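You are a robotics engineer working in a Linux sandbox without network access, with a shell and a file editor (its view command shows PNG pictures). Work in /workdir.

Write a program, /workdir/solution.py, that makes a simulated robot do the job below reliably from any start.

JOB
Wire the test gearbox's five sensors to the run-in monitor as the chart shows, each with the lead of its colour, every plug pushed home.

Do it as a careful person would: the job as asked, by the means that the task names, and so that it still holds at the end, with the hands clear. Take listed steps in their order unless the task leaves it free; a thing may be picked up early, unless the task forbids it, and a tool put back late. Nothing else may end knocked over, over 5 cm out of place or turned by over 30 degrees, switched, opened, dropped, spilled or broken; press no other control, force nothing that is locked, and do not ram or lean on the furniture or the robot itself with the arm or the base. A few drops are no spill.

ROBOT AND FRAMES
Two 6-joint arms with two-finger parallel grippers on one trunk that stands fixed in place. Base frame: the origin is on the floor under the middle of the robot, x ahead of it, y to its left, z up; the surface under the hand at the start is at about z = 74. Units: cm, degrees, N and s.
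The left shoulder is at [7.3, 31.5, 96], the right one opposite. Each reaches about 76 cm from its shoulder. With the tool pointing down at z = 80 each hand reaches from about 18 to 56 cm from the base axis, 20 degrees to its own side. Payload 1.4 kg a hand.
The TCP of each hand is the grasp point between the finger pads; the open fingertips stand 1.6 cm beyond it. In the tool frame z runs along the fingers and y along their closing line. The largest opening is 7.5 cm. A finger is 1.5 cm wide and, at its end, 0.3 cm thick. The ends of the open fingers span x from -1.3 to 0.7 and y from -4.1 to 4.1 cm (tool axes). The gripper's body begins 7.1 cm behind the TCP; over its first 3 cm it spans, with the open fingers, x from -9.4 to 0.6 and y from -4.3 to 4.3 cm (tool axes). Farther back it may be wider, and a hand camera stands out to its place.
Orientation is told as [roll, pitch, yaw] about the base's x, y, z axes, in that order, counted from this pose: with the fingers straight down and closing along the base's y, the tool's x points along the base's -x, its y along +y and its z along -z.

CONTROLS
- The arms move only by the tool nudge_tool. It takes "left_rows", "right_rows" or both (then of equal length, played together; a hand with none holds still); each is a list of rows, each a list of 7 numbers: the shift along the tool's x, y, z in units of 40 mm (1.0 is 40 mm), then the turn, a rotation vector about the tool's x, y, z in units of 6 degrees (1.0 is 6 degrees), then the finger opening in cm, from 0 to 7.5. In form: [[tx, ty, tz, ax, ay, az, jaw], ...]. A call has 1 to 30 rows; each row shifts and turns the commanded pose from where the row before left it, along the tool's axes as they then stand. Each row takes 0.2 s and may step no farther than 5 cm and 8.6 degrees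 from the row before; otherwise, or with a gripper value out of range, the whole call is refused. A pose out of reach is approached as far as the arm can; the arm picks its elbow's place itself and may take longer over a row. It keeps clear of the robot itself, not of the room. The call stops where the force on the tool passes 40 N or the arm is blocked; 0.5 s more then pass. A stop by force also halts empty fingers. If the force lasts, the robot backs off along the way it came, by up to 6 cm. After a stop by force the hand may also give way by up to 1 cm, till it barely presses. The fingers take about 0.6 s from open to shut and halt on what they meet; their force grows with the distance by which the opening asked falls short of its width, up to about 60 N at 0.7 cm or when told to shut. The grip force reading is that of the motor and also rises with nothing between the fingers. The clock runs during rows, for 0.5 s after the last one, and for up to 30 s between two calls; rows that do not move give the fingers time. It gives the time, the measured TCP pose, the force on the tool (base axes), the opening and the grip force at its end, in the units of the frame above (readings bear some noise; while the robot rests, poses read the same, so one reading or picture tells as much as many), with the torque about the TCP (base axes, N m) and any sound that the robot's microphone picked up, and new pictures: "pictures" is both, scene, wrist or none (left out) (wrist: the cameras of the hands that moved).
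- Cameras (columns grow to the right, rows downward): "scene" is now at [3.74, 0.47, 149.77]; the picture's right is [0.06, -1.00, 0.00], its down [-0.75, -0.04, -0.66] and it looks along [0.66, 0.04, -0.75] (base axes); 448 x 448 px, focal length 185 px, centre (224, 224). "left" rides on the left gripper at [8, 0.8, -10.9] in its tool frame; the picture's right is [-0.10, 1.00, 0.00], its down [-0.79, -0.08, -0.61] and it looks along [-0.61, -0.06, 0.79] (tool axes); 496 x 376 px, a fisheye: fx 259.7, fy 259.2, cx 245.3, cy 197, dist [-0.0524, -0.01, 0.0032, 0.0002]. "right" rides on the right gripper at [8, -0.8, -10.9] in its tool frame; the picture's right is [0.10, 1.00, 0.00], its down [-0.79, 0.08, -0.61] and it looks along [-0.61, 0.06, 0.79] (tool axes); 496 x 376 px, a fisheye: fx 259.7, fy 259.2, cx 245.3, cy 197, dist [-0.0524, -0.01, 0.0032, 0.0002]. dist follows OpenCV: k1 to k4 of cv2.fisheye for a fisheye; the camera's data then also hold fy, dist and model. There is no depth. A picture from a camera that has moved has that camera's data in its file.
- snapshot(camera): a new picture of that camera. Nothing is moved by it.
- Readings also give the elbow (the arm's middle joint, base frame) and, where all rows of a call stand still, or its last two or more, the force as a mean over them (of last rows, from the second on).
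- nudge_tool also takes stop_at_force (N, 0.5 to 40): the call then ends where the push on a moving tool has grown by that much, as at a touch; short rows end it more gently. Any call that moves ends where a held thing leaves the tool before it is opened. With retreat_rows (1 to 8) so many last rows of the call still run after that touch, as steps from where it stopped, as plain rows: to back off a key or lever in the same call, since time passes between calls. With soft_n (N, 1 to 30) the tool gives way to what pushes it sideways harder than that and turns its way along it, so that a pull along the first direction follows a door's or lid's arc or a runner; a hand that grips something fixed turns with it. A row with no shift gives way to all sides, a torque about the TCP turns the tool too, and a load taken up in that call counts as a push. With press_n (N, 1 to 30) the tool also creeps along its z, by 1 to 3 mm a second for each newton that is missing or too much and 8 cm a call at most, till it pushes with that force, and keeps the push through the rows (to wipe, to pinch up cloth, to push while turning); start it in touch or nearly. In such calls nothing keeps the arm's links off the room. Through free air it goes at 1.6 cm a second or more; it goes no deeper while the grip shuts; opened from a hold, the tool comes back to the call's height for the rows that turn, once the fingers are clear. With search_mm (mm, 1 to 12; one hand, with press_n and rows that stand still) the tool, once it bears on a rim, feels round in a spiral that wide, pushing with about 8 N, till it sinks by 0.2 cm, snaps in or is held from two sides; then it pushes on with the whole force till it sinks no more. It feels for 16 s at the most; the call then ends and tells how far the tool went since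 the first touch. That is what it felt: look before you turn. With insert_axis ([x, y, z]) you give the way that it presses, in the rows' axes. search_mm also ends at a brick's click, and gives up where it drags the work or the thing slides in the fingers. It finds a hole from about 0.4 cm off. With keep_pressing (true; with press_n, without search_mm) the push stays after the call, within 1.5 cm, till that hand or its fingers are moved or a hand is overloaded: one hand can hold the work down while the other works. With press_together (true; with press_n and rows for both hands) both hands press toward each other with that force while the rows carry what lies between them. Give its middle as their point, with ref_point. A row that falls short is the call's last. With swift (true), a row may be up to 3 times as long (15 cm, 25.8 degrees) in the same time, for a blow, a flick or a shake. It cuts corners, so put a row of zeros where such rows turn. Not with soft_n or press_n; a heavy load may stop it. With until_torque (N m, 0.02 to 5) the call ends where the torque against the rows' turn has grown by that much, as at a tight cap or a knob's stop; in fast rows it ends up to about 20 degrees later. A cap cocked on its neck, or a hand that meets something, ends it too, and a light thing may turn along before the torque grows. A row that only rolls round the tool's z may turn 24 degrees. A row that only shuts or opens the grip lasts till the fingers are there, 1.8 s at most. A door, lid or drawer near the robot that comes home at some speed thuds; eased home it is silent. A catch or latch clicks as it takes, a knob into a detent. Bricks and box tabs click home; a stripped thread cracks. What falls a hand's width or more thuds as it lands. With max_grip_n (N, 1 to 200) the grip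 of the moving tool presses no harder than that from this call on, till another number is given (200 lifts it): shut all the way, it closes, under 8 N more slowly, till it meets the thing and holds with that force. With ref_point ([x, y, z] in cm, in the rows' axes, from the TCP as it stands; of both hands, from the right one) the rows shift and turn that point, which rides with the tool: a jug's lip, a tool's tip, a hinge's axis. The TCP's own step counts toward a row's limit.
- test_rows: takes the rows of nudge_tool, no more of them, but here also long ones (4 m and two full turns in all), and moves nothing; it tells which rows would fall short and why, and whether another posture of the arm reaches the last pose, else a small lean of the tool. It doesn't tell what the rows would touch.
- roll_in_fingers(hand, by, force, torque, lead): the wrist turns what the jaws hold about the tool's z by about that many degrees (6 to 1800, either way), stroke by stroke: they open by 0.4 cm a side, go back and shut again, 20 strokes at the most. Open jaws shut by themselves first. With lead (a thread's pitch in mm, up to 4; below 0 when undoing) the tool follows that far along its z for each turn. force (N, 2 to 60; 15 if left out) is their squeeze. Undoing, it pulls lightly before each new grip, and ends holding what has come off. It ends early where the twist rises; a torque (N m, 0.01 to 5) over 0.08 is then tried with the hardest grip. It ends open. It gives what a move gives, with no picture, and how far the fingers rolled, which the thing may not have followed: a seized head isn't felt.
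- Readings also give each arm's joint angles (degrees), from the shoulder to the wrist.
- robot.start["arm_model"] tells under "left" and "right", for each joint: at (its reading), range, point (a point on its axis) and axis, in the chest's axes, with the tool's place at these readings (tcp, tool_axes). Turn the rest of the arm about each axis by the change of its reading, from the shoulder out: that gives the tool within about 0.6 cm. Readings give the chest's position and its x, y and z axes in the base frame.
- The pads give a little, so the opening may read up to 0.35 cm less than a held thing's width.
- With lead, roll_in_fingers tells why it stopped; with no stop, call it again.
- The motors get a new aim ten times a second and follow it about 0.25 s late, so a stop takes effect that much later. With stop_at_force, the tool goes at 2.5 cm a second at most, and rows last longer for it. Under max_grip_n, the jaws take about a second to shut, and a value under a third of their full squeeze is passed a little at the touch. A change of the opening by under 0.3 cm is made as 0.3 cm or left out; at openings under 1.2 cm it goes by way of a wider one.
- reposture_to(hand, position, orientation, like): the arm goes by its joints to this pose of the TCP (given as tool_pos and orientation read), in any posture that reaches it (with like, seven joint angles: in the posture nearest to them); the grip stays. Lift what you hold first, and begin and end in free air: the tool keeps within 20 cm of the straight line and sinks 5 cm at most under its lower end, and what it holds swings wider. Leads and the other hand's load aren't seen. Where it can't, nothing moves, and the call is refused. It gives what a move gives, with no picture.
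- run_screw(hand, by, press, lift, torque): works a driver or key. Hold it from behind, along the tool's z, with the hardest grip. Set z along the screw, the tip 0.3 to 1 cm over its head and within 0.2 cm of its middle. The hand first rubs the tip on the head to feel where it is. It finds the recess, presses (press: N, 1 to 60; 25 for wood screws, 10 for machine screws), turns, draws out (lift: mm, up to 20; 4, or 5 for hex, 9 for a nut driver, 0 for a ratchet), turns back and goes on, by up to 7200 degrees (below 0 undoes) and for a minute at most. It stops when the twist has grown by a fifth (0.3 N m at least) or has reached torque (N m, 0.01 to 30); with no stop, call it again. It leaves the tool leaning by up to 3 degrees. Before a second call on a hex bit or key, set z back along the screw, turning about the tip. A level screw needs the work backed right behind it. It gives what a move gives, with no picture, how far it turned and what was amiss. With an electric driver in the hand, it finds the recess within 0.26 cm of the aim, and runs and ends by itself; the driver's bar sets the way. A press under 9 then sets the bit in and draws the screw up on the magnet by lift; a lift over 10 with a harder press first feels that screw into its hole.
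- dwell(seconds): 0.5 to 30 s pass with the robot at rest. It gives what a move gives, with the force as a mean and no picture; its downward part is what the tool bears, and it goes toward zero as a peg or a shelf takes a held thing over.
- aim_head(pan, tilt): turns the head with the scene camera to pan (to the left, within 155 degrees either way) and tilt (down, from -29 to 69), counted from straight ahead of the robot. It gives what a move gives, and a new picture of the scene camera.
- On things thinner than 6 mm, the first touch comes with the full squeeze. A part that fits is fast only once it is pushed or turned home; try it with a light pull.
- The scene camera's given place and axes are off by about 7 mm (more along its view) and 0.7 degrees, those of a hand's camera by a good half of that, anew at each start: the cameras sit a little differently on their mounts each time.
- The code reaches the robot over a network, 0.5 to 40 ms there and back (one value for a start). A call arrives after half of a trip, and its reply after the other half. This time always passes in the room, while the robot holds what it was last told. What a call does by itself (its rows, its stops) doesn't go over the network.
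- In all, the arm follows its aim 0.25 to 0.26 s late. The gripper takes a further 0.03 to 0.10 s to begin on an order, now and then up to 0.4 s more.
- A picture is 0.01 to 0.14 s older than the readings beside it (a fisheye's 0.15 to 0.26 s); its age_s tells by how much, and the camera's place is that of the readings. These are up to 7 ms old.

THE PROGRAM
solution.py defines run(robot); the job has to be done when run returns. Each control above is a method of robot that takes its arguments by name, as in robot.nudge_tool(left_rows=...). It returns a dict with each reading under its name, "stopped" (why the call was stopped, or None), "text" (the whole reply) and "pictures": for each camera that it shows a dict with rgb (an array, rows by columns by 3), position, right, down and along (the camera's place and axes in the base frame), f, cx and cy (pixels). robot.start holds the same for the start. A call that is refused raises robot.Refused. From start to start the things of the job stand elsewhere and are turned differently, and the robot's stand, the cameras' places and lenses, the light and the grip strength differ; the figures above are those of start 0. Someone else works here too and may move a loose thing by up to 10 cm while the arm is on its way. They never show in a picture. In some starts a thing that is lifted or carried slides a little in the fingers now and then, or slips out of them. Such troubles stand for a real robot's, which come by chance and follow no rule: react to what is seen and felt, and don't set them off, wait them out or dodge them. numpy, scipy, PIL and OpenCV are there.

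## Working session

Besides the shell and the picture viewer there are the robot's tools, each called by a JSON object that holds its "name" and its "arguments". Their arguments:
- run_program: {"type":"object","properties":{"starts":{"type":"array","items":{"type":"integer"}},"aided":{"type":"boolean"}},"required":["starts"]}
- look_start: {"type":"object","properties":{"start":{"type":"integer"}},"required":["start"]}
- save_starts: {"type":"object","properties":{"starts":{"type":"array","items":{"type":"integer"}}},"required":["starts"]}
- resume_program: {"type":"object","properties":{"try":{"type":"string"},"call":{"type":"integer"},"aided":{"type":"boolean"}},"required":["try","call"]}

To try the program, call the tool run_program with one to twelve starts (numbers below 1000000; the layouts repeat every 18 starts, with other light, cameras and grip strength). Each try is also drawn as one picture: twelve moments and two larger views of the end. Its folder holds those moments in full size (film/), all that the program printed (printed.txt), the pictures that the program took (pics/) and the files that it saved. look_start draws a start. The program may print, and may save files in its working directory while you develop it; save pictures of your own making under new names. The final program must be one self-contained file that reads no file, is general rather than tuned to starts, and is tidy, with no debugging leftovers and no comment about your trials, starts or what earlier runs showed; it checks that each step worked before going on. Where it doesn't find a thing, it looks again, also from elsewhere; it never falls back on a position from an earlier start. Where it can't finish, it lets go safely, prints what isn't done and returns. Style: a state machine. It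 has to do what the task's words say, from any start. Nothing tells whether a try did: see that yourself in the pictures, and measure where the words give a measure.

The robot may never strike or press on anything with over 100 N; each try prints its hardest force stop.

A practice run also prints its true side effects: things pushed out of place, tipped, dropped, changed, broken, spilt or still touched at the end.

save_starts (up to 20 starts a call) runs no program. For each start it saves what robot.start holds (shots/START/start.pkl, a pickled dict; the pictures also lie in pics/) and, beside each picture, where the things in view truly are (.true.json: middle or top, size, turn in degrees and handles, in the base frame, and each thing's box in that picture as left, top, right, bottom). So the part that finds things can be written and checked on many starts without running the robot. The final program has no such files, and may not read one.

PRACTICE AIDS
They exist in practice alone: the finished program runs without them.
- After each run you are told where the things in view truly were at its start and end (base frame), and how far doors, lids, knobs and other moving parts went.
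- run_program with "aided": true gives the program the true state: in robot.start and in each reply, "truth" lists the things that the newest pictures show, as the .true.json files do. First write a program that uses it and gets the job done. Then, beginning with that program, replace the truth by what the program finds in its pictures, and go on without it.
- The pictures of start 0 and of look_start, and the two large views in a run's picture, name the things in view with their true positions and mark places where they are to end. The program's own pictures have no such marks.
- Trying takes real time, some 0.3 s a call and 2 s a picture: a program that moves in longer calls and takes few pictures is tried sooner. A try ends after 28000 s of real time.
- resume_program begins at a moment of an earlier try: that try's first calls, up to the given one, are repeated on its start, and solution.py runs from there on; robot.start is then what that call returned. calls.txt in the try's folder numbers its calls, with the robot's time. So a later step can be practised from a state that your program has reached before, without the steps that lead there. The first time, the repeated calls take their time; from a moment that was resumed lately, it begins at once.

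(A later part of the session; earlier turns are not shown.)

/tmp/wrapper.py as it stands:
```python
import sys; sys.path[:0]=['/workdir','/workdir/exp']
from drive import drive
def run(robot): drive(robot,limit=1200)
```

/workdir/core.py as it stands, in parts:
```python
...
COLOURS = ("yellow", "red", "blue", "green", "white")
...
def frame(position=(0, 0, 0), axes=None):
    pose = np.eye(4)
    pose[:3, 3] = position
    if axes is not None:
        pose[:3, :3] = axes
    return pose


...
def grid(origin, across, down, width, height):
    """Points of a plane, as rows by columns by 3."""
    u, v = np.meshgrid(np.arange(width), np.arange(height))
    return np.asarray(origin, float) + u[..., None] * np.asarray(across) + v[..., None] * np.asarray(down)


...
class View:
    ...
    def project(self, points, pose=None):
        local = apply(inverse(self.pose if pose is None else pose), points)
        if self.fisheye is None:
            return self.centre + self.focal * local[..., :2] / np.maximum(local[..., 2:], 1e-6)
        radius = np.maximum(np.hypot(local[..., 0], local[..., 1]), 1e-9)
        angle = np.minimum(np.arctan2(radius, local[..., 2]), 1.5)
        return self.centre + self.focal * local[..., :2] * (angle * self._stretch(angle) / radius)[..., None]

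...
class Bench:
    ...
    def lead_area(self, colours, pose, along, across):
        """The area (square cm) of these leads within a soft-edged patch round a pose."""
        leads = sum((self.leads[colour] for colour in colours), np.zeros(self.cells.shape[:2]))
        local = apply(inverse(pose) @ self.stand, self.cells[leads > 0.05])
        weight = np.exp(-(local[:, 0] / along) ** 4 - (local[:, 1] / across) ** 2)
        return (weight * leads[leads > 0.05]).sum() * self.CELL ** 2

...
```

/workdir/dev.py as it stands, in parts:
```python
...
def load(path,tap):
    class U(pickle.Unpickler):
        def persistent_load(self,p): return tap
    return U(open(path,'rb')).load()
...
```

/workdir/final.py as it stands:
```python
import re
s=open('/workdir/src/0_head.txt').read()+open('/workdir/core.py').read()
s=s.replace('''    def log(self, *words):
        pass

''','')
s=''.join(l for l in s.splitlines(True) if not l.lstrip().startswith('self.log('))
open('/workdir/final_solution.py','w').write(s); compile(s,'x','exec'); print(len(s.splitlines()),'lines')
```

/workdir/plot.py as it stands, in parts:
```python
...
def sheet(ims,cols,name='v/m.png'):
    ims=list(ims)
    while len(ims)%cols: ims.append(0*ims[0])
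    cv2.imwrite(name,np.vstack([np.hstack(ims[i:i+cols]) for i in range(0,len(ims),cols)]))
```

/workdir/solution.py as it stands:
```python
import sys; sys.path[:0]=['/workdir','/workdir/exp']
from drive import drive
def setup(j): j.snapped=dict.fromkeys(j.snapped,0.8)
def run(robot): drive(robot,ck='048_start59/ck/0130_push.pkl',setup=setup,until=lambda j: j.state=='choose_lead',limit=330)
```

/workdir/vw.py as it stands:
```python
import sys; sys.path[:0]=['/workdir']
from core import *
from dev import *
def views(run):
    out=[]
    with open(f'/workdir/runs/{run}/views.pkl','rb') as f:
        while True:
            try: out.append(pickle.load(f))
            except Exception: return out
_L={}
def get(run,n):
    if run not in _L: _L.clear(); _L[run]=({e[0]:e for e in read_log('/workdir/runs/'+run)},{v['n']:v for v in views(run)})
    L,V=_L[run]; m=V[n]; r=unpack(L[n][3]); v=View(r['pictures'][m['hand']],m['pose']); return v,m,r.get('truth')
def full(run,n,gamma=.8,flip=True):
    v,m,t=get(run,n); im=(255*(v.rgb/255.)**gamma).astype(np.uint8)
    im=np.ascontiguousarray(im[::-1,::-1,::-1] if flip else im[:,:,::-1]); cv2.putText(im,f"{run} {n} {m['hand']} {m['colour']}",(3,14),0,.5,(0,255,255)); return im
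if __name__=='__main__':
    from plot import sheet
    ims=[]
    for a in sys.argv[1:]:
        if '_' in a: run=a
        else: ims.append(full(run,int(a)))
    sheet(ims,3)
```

```bash
cd /workdir; sed -n 1,135p src/d_plugs.py; grep -n "def grid" -A8 src/a_geom.py; grep -n "BENCH_LOW\|BENCH_HIGH" src/*.py | head -4
```

```text
# ---------------------------------------------------------------- seeing the plugs

def lathe_points(*rings):
    turn = np.linspace(0, 2 * np.pi, 12, endpoint=False)
    return np.vstack([np.c_[np.full(12, x), radius * np.cos(turn), radius * np.sin(turn)] for x, radius in rings])


def rounded_box(low, high, radius):
    ways = np.array([way for way in itertools.product((-1.0, -0.5, 0.0, 0.5, 1.0), repeat=3) if np.abs(way).max() == 1])
    ways = ways / np.linalg.norm(ways, axis=1)[:, None]
    middle = (np.array(low) + high) / 2
    return np.array([corner + radius * way for corner in box_points(np.add(low, radius), np.subtract(high, radius))
                     for way in ways if ((corner - middle) * way >= 0).all()])


BODY = rounded_box([-1.41, -0.73, -0.73], [1.48, 0.73, 0.73], 0.3)
RELIEF = lathe_points((-1.4, 0.45), (-2.8, 0.25))
COLLAR = lathe_points((1.4, 0.65), (PLUG_COLLAR, 0.65))
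PIN = lathe_points((PLUG_COLLAR, 0.3), (PLUG_TIP - 0.2, 0.3), (PLUG_TIP, 0.1))
BEYOND_PIN = box_points([PLUG_TIP + 0.6, -0.7, -0.4], [PLUG_TIP + 1.6, 0.7, -0.1])

# What stands on and beside the bench, and the bench's top (stand frame).
MONITOR = box_points([0, -24.2, 0], [13.0, 3.3, 13.7])
SENSOR_ROW = box_points([0, 5.0, 0], [4.0, 35.0, 9.0])
GEARBOX = box_points([3.0, 5.0, 0], [16.0, 35.0, 19.0])
WALL = box_points([-60.0, 70.0, -20.0], [60.0, 120.0, 120.0])
BENCH_LOW, BENCH_HIGH = np.array([-20.0, -56.0]), np.array([40.0, 64.0])


def ramp(values, low, high):
    return np.clip((values - low) / (high - low), 0.0, 1.0)


def fill(canvas, pixels, value=1.0):
    hull = cv2.convexHull(np.round(np.clip(pixels, -2000, 2000) * 16).astype(np.int32))
    return cv2.fillConvexPoly(canvas, hull, value, cv2.LINE_8, 4)


class Sight:
    """What a view shows: for each pixel, how much it has of each lead's colour and of bare metal."""

    def __init__(self, view):
        self.view = view
        logs = np.log(cv2.GaussianBlur(view.rgb.astype(np.float32), (0, 0), 0.6) + 6.0)
        warm, cool, light = logs[..., 0] - logs[..., 1], logs[..., 1] - logs[..., 2], logs.max(2)
        wood = (warm > 0.11) & (warm < 0.42) & (cool > 0.18) & (cool < 0.62) & (light > 4.0)
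        wood_warm, wood_cool, wood_light = [np.median(part[wood]) if wood.sum() > 500 else usual
                                            for part, usual in ((warm, 0.23), (cool, 0.34), (light, 4.8))]
        grey = 1.0 - ramp(np.hypot(warm - 0.02, cool - 0.03) / np.hypot(wood_warm, wood_cool), 0.3, 0.65)
        lit = ramp(light, 2.7, 3.1)
        self.maps = {
            "red": ramp(warm - wood_warm, 0.25, 0.6) * (1.0 - ramp(cool - wood_cool, 0.3, 0.6)) * lit,
            "green": ramp(-warm, 0.0, 0.35) * ramp(cool, 0.0, 0.15) * lit,
            "blue": ramp(-cool, 0.05, 0.35) * lit,
            "yellow": ramp(cool - wood_cool, 0.15, 0.45) * ramp(warm, -0.15, -0.02) * ramp(-warm, -0.7, -0.5) * lit,
            "white": grey * ramp(light - wood_light, -0.45, -0.2),
            "metal": grey * ramp(light - wood_light, -0.9, -0.6)}
        self.grey, self.light = grey, light
        self.shown = (1.0 - grey * (1.0 - ramp(light - wood_light, -0.9, -0.6))) * lit
        rows, columns = np.indices(light.shape)
        self.shown *= view.within(np.stack([columns, rows], -1))

    def body_mask(self, pose):
        return fill(np.zeros(self.light.shape, np.uint8), self.view.project(apply(pose, BODY)), 1) > 0

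    def cover(self, colour, pose):
        """The share of a plug's body at this pose that has this colour."""
        inside = self.body_mask(pose)
        return self.maps[colour][inside].sum() / max(inside.sum(), 1)

    def own(self, colour, pose):
        """The map of a colour; white is judged against the light on a plug at this pose."""
        inside = self.body_mask(pose)
        if colour != "white" or not inside.any():
            return self.maps[colour]
        return self.grey * ramp(self.light - np.percentile((self.light * self.grey)[inside], 65), -0.9, -0.2)

    def hide(self, corners):
        """Leave out what the hull of these points covers in the picture."""
        points = outline_points(corners, 7)
        points = points[apply(inverse(self.view.pose), points)[:, 2] > 1.0]
        if len(points) > 2:
            fill(self.shown, self.view.project(points), 0.0)

    def from_above(self, points, name):
        pixels = self.view.project(points)
        return lookup(self.maps[name] * self.shown, pixels), lookup(self.shown, pixels)

    def match(self, colour, centre, headings, reach, cell):
        """The pose of a plug lying near `centre` that fits best, how well it fits and how much of it is seen."""
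        half, room = int(7.0 / cell), int(reach / cell)
        size, eye = 2 * (half + room) + 1, self.view.pose[:3, 3] - centre
        points = grid(centre - [(half + room) * cell, (half + room) * cell, 0], [cell, 0, 0], [0, cell, 0], size, size)
        own, shown = self.from_above(points, colour)
        own, metal = 2 * own - shown, 2 * self.from_above(points, "metal")[0] - shown
        band = cv2.getStructuringElement(cv2.MORPH_ELLIPSE, (2 * int(0.5 / cell) + 1,) * 2)
        best = (-np.inf,)
        for heading in headings:
            parts = []
            for part in (BODY, RELIEF, PIN, BEYOND_PIN):
                part = part @ rot([0, 0, heading]).T
                flat = eye[:2] + (part[:, :2] - eye[:2]) * (eye[2] / (eye[2] - part[:, 2:]))
                parts.append(fill(np.zeros((2 * half + 1,) * 2, np.float32), flat / cell + half))
            plastic = np.maximum(parts[0], parts[1])
            pin = parts[2] * (1 - plastic)
            whole = plastic + pin
            own_shape = plastic - (cv2.dilate(plastic, band) - plastic) * (1 - pin * (colour == "white"))
            own_shape -= pin * (colour != "white")
            pin_shape = pin - 0.4 * cv2.dilate(pin, band) * (1 - whole)
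            fits = cv2.matchTemplate(own, own_shape, cv2.TM_CCORR) + cv2.matchTemplate(metal, pin_shape, cv2.TM_CCORR)
            if colour == "white":
                fits -= 3.0 * cv2.matchTemplate(own + shown, parts[3], cv2.TM_CCORR)
            row, column = np.unravel_index(fits.argmax(), fits.shape)
            fit = fits[row, column] / (np.abs(own_shape).sum() + np.abs(pin_shape).sum())
            if fit > best[0]:
                window = np.s_[row:row + 2 * half + 1, column:column + 2 * half + 1]
                filled = ((own + shown)[window] * parts[0]).sum() / (2 * parts[0].sum())
                best = (fit, filled, level_pose(points[row + half, column + half], heading))
        return best

    def relief_light(self, pose):
        """How bright a white plug's strain relief would be at this pose; its pin is darker."""
        return self.view.sample(apply(pose, grid([-2.0, -0.15, 0.2], [-0.2, 0, 0], [0, 0.1, 0], 6, 4)), self.light).mean()

    def plug_near(self, colour, centre, headings=range(0, 360, 12), reach=1.0, trust=0.0):
        """Like `match`, from coarse to fine; a white plug is turned end for end if that fits better by more than `trust`."""
        rough, fits = self.match(colour, centre, headings, reach, 0.15)[2], []
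        for turn in (0.0, 180.0) if colour == "white" else (0.0,):
            pose = self.match(colour, rough[:3, 3], heading_of(rough) + turn + np.arange(-24, 25, 12), 0.6, 0.15)[2]
            fit, _, pose = self.match(colour, pose[:3, 3], heading_of(pose) + np.arange(-9, 10, 3), 0.4, 0.08)
            fits.append((fit + 0.4 * self.relief_light(pose) - trust * bool(turn), pose))
        pose = max(fits, key=lambda fit: fit[0])[1]
        return self.match(colour, pose[:3, 3], heading_of(pose) + np.arange(-2, 3), 0.2, 0.05)
96:def grid(origin, across, down, width, height):
97-    """Points of a plane, as rows by columns by 3."""
98-    u, v = np.meshgrid(np.arange(width), np.arange(height))
99-    return np.asarray(origin, float) + u[..., None] * np.asarray(across) + v[..., None] * np.asarray(down)
100-
101-
102-def box_points(low, high):
103-    return np.array(list(itertools.product(*zip(low, high))), float)
104-
src/d_plugs.py:29:BENCH_LOW, BENCH_HIGH = np.array([-20.0, -56.0]), np.array([40.0, 64.0])
src/d_plugs.py:148:        cell, low = 0.2, BENCH_LOW - 3.0
src/d_plugs.py:149:        width, height = ((BENCH_HIGH + 3.0 - low) / cell).astype(int)
src/e_bench.py:66:        width, height = ((BENCH_HIGH - BENCH_LOW) / self.CELL).astype(int)
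```

```bash
cd /workdir; cat > cr1.py <<'E'
import sys; sys.path[:0]=['/workdir']
from vw import *
import glob,re
from plot import sheet
runs={}
for f in sorted(glob.glob('runs/04[368]_*/views.pkl')):
    r=f.split('/')[1]; runs[int(r.split('start')[1])%18]=r
data={}
for lay in sorted(runs):
    run=runs[lay]; ns=[int(l.split()[0]) for l in open(f'runs/{run}/dev.txt') if ' survey -9.00' in l][:4]
    data[lay]=[]
    for n in ns:
        v,m,t=get(run,n); data[lay].append((v.rgb,v.pose,m,v))
pickle.dump(data,open('data/cross.pkl','wb'))
E
python cr1.py; cat > cr2.py <<'E'
import sys; sys.path[:0]=['/workdir']
from core import *
import pickle
from plot import sheet
data=pickle.load(open('data/cross.pkl','rb')); ims=[]
for lay,vs in data.items():
    v,m=vs[1][3],vs[1][2]
    pts=grid([72,64,74.35],[0,-.12,0],[-.12,0,0],340,350)
    px=v.project(pts).astype(np.float32)
    im=cv2.remap(v.rgb,px[...,0],px[...,1],cv2.INTER_CUBIC)[:,:,::-1].copy(); cv2.putText(im,str(lay),(3,14),0,.5,(0,255,255)); ims.append(im)
sheet(ims,6)
E
python cr2.py
```

```text
(no output)
```

View /workdir/v/m.png

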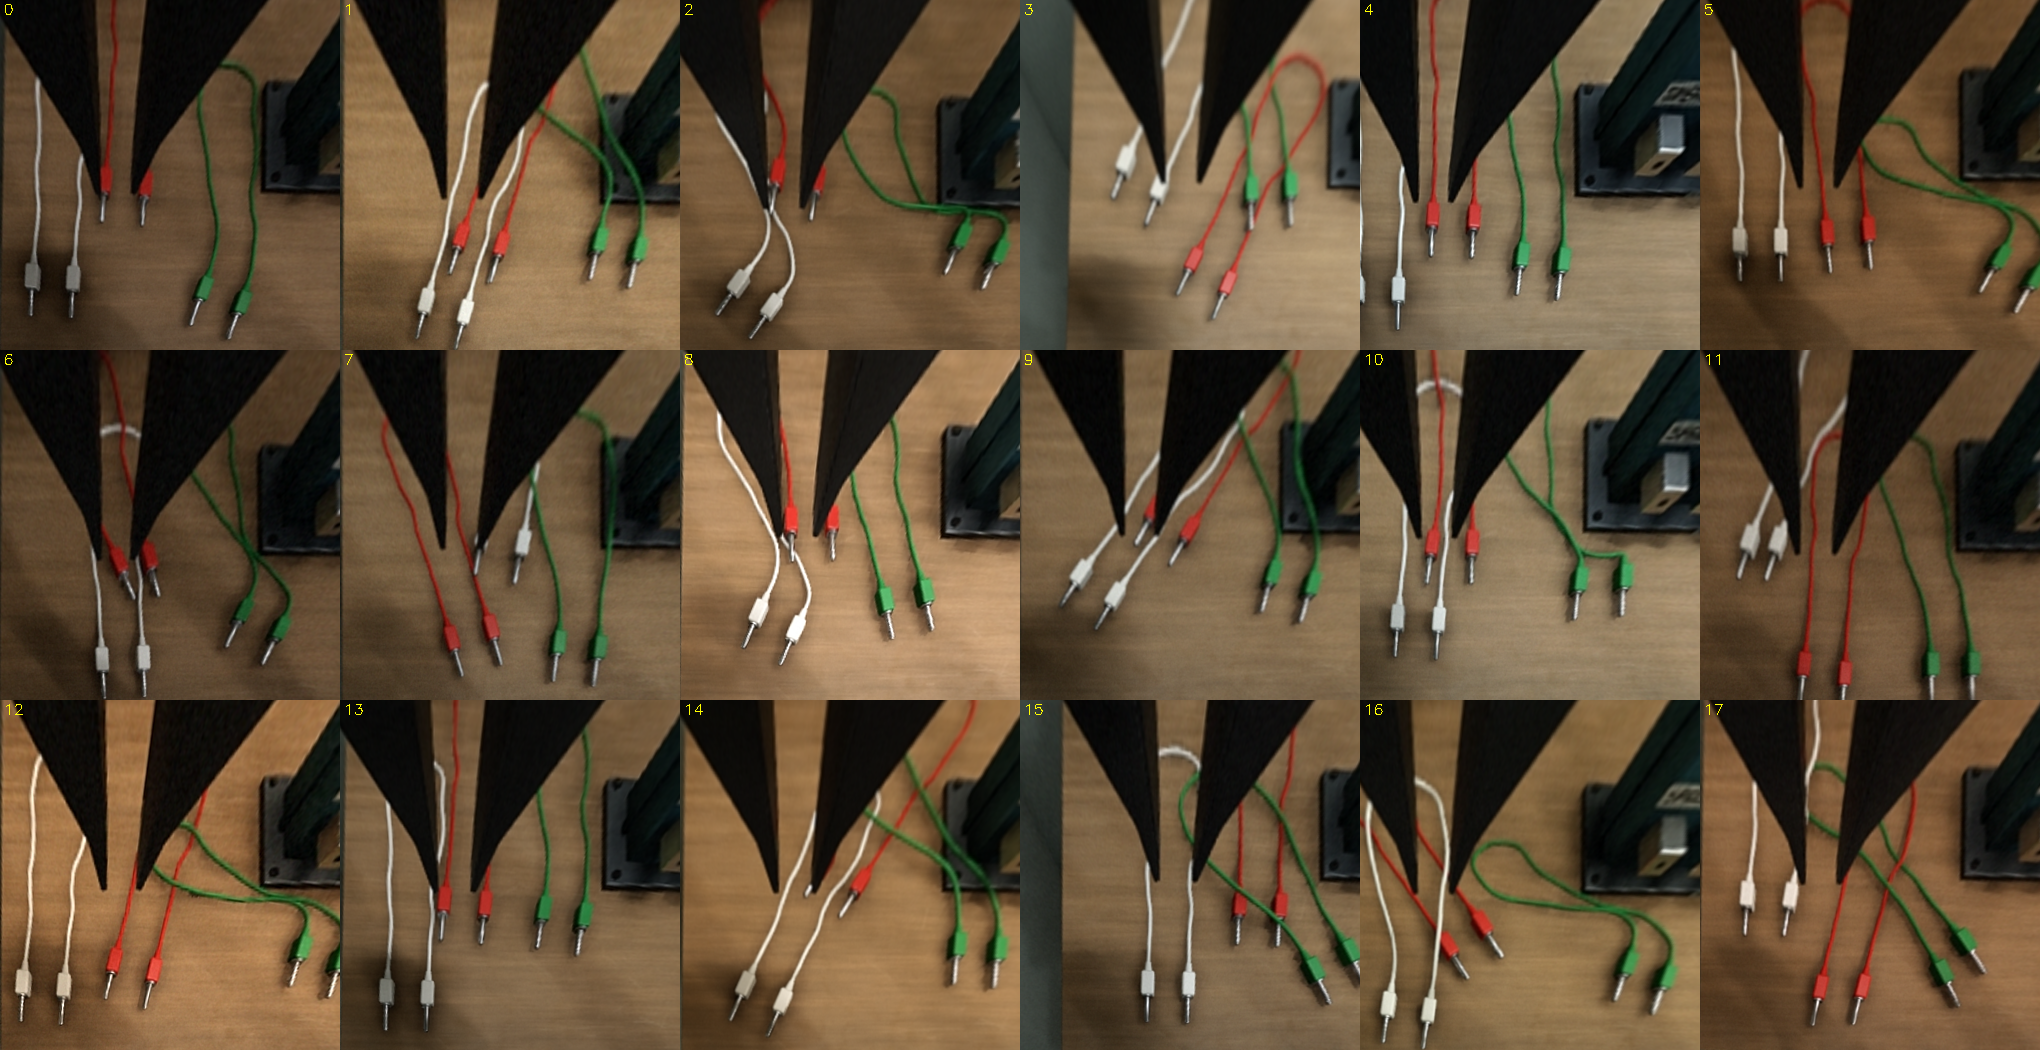

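```bash
cd /workdir; cat ev16.py; python ev16.py 046 | cut -c1-170; python ev16.py 043 | cut -c1-170
```

```text
import sys,glob; sys.path[:0]=['/workdir']
from dev import *
# displacement of other loose leads in each lift
for pre in sys.argv[1:]:
  N=0
  for run in sorted(glob.glob(f'runs/{pre}_start*')):
    T={}
    for n,name,kw,r in read_log(run):
        if isinstance(r,dict) and r.get('truth'): T[n]={c:[np.array(t['centre']) for t in r['truth'] if t['name']==c+' plug'] for c in('yellow','red','blue','green','white')}
    col=None
    for l in open(run+'/dev.txt'):
        w=l.split()
        if w[1]=='lead': col=w[2]
        if w[1]=='gripped': fw=w[3][0]
        if w[1]=='spot': n0=int(w[0])
        if w[1]=='laid':
            n1=int(w[0]); N+=1
            a,b=T.get(n0),T.get(n1)
            if not a or not b: continue
            for c in a:
                if c==col or len(a[c])<2 or len(b[c])<2: continue
                d=max(np.linalg.norm(p-q) for p,q in zip(a[c],b[c]))
                if d>6: print(run[5:],n0,col,fw,'moves',c,round(d),[p.round().tolist() for p in a[c]],'->',[p.round().tolist() for p in b[c]])
  print(pre,N,'lifts')
046_start37 150 yellow F moves blue 11 [[47.0, -48.0, 75.0], [48.0, -51.0, 75.0]] -> [[46.0, -36.0, 75.0], [48.0, -51.0, 75.0]]
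046_start39 284 red T moves green 84 [[42.0, 37.0, 75.0], [49.0, 29.0, 75.0]] -> [[34.0, 46.0, 1.0], [10.0, 22.0, 1.0]]
046_start50 235 white T moves red 9 [[50.0, 48.0, 75.0], [48.0, 44.0, 75.0]] -> [[45.0, 40.0, 75.0], [48.0, 43.0, 75.0]]
046_start53 67 green F moves red 11 [[34.0, 50.0, 75.0], [34.0, 45.0, 75.0]] -> [[36.0, 39.0, 75.0], [34.0, 39.0, 75.0]]
046 101 lifts
043_start21 583 red F moves green 13 [[46.0, 32.0, 75.0], [50.0, 28.0, 75.0]] -> [[35.0, 34.0, 75.0], [38.0, 33.0, 75.0]]
043_start24 215 green F moves yellow 8 [[36.0, -22.0, 75.0], [33.0, -26.0, 75.0]] -> [[39.0, -18.0, 75.0], [38.0, -19.0, 75.0]]
043_start24 774 white F moves red 9 [[46.0, 49.0, 75.0], [47.0, 46.0, 75.0]] -> [[40.0, 55.0, 75.0], [47.0, 45.0, 75.0]]
043 170 lifts
```

```bash
cd /workdir; cat > cr3.py <<'E'
import sys; sys.path[:0]=['/workdir','/workdir/exp']
from core import *
from dev import *
import glob
out=[]
for f in sorted(glob.glob('runs/04[68]_*/ck')+glob.glob('runs/043_*/ck')):
    run=f.split('/')[1]; lay=int(run.split('start')[1])%18
    ck=sorted(glob.glob(f+'/*choose_lead*'))[0]; j=load(ck,None); b=j.bench
    order=[l.split()[2][0] for l in open(f'runs/{run}/dev.txt') if l.split()[1]=='lead']
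    s=''
    for c in COLOURS:
        for o in COLOURS:
            if o!=c:
                a=[b.lead_area([c],p@frame([1.0,0,0]),3.5,1.0) for p in b.loose[o]]
                if sum(a)>0.4: s+=f' {c}@{o}:'+'+'.join(f'{x:.1f}' for x in a)
    out.append((lay,run,''.join(order),s))
for o in sorted(out): print(*o)
E
python cr3.py
```

```text
0 043_start18 ywgrb  white@yellow:1.2+1.3 white@red:1.2+1.1 white@blue:1.7+1.4 white@green:1.5+1.5
0 048_start54 ywbrg  white@yellow:1.3+1.3 white@red:0.9+0.8 white@blue:1.5+1.3 white@green:1.2+1.2
1 043_start19 bgyrwy  white@yellow:1.2+1.2 white@red:0.5+0.4 white@blue:1.5+1.5 white@green:0.5+0.7
1 046_start37 gybwr  white@yellow:1.3+1.3 white@red:0.6+0.5 white@blue:1.2+1.2 white@green:0.7+0.9
1 048_start55 gywrb  white@yellow:1.3+1.3 white@red:0.7+0.7 white@blue:1.2+1.2 white@green:0.8+1.2
2 043_start20 gyrwb  white@yellow:1.5+1.2 white@red:0.5+1.9 white@blue:1.6+1.5 white@green:1.5+1.7
2 048_start56 gywbr  white@yellow:1.2+1.4 white@red:1.5+0.9 white@blue:1.9+1.6 white@green:1.6+1.5
3 043_start21 ywrgb  red@green:1.0+0.1 white@yellow:0.8+1.1 white@red:1.2+1.2 white@blue:1.5+1.6 white@green:0.9+1.3
3 046_start39 ywrgbg  red@green:1.2+0.1 white@yellow:1.1+1.4 white@red:1.0+1.0 white@blue:1.8+1.8 white@green:1.1+1.1
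3 048_start111 ywbrg  red@green:0.1+1.1 white@yellow:1.5+1.2 white@red:1.2+1.2 white@blue:1.8+1.5 white@green:1.1+0.9
3 048_start57 ywrgb  red@green:0.0+0.9 white@yellow:1.3+1.7 white@red:1.1+1.2 white@blue:1.6+1.3 white@green:1.4+1.0
4 043_start22 ybgrw  white@yellow:1.2+1.3 white@red:0.8+0.5 white@blue:1.5+1.6 white@green:1.1+1.4
4 048_start58 ybgrw  white@yellow:1.6+1.6 white@red:0.5+0.7 white@blue:1.3+1.4 white@green:1.4+1.0
5 043_start23 gybwr  white@yellow:1.5+1.6 white@red:0.2+0.4 white@blue:1.6+1.8 white@green:0.2+0.4
5 046_start41 gybwr  white@yellow:1.7+1.4 white@red:0.8+0.5 white@blue:2.2+1.5 white@green:0.7+0.9
5 048_start59 gyrwb  yellow@green:0.2+0.4 white@yellow:1.5+1.2 white@red:0.7+0.5 white@blue:2.0+1.7 white@green:0.8+0.9
6 043_start24 gywrb  white@yellow:0.9+1.0 white@red:2.3+0.4 white@blue:1.2+1.1 white@green:0.7+0.9
6 046_start42 gywrb  white@yellow:1.3+1.5 white@red:2.3+0.4 white@blue:1.5+1.3 white@green:0.9+0.9
7 043_start25 ybwrg  white@yellow:1.4+1.3 white@red:1.3+1.0 white@blue:1.4+1.6 white@green:1.2+1.7
7 048_start61 ybwrg  red@white:0.0+0.5 white@yellow:1.1+1.3 white@red:1.1+1.3 white@blue:1.1+1.2 white@green:1.3+1.6
8 043_start26 ywbgr  white@yellow:1.1+1.3 white@red:1.6+1.1 white@blue:1.5+1.7 white@green:1.3+1.4
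8 048_start62 ywgrb  white@yellow:1.4+1.5 white@red:1.4+1.3 white@blue:1.7+1.9 white@green:1.0+1.2
9 046_start45 gywrb  white@yellow:1.1+1.1 white@red:1.6+2.2 white@blue:1.4+1.9 white@green:1.3+1.4
10 043_start28 bgyrw  yellow@green:0.5+0.1 white@yellow:1.1+1.0 white@red:1.3+1.0 white@blue:1.5+1.5 white@green:0.9+1.0
10 046_start46 gybwr  yellow@green:0.2+0.8 white@yellow:1.0+1.2 white@red:0.6+1.0 white@blue:1.9+1.2 white@green:0.6+0.6
10 048_start64 gyrwb  white@yellow:1.1+1.3 white@red:1.3+1.2 white@blue:1.5+1.7 white@green:0.7+0.8
11 043_start29 wgyrb  white@yellow:1.3+1.6 white@red:0.7+1.1 white@blue:1.6+1.4 white@green:1.1+1.3
11 046_start47 gyrwb  white@yellow:1.4+1.5 white@red:1.2+1.1 white@blue:1.8+1.7 white@green:1.6+1.6
12 046_start48 gyrwb  yellow@green:0.4+0.4 blue@yellow:1.1+1.1 white@yellow:1.2+1.4 white@red:0.8+0.9 white@blue:1.4+1.1 white@green:1.0+1.1
13 043_start31 ywrgb  white@yellow:1.5+1.2 white@red:1.2+2.1 white@blue:1.3+1.4 white@green:1.3+1.5
13 048_start67 ywrgb  white@yellow:1.3+1.1 white@red:1.0+1.6 white@blue:1.6+1.2 white@green:1.0+1.3
14 046_start50 gywbr  yellow@green:0.2+0.3 white@yellow:1.4+1.4 white@red:1.2+0.8 white@blue:1.8+1.9 white@green:1.6+1.6
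15 046_start51 gywrb  green@red:0.2+1.6 white@yellow:1.3+1.3 white@red:0.4+0.2 white@blue:1.5+1.3 white@green:0.5+0.5
16 046_start52 gyrwb  white@yellow:1.0+1.2 white@red:1.1+2.3 white@blue:1.6+1.7 white@green:1.3+1.4
17 046_start53 gywbrb  yellow@green:0.2+0.3 white@yellow:0.9+1.2 white@red:1.1+0.9 white@blue:1.9+1.4 white@green:0.7+0.9
17 048_start71 ywbgr  yellow@green:0.3+0.6 white@yellow:1.1+1.1 white@red:0.9+0.7 white@blue:1.6+1.7 white@green:0.6+0.7
```

```bash
cd /workdir; python final.py && python -c "import final_solution"; rm -rf src_draft7; cp -r src src_draft7; cp /tmp/wrapper.py solution.py; df -h /workdir | tail -1
```

```text
2013 lines
/dev/vda        252G   19G   63G  24% /
```

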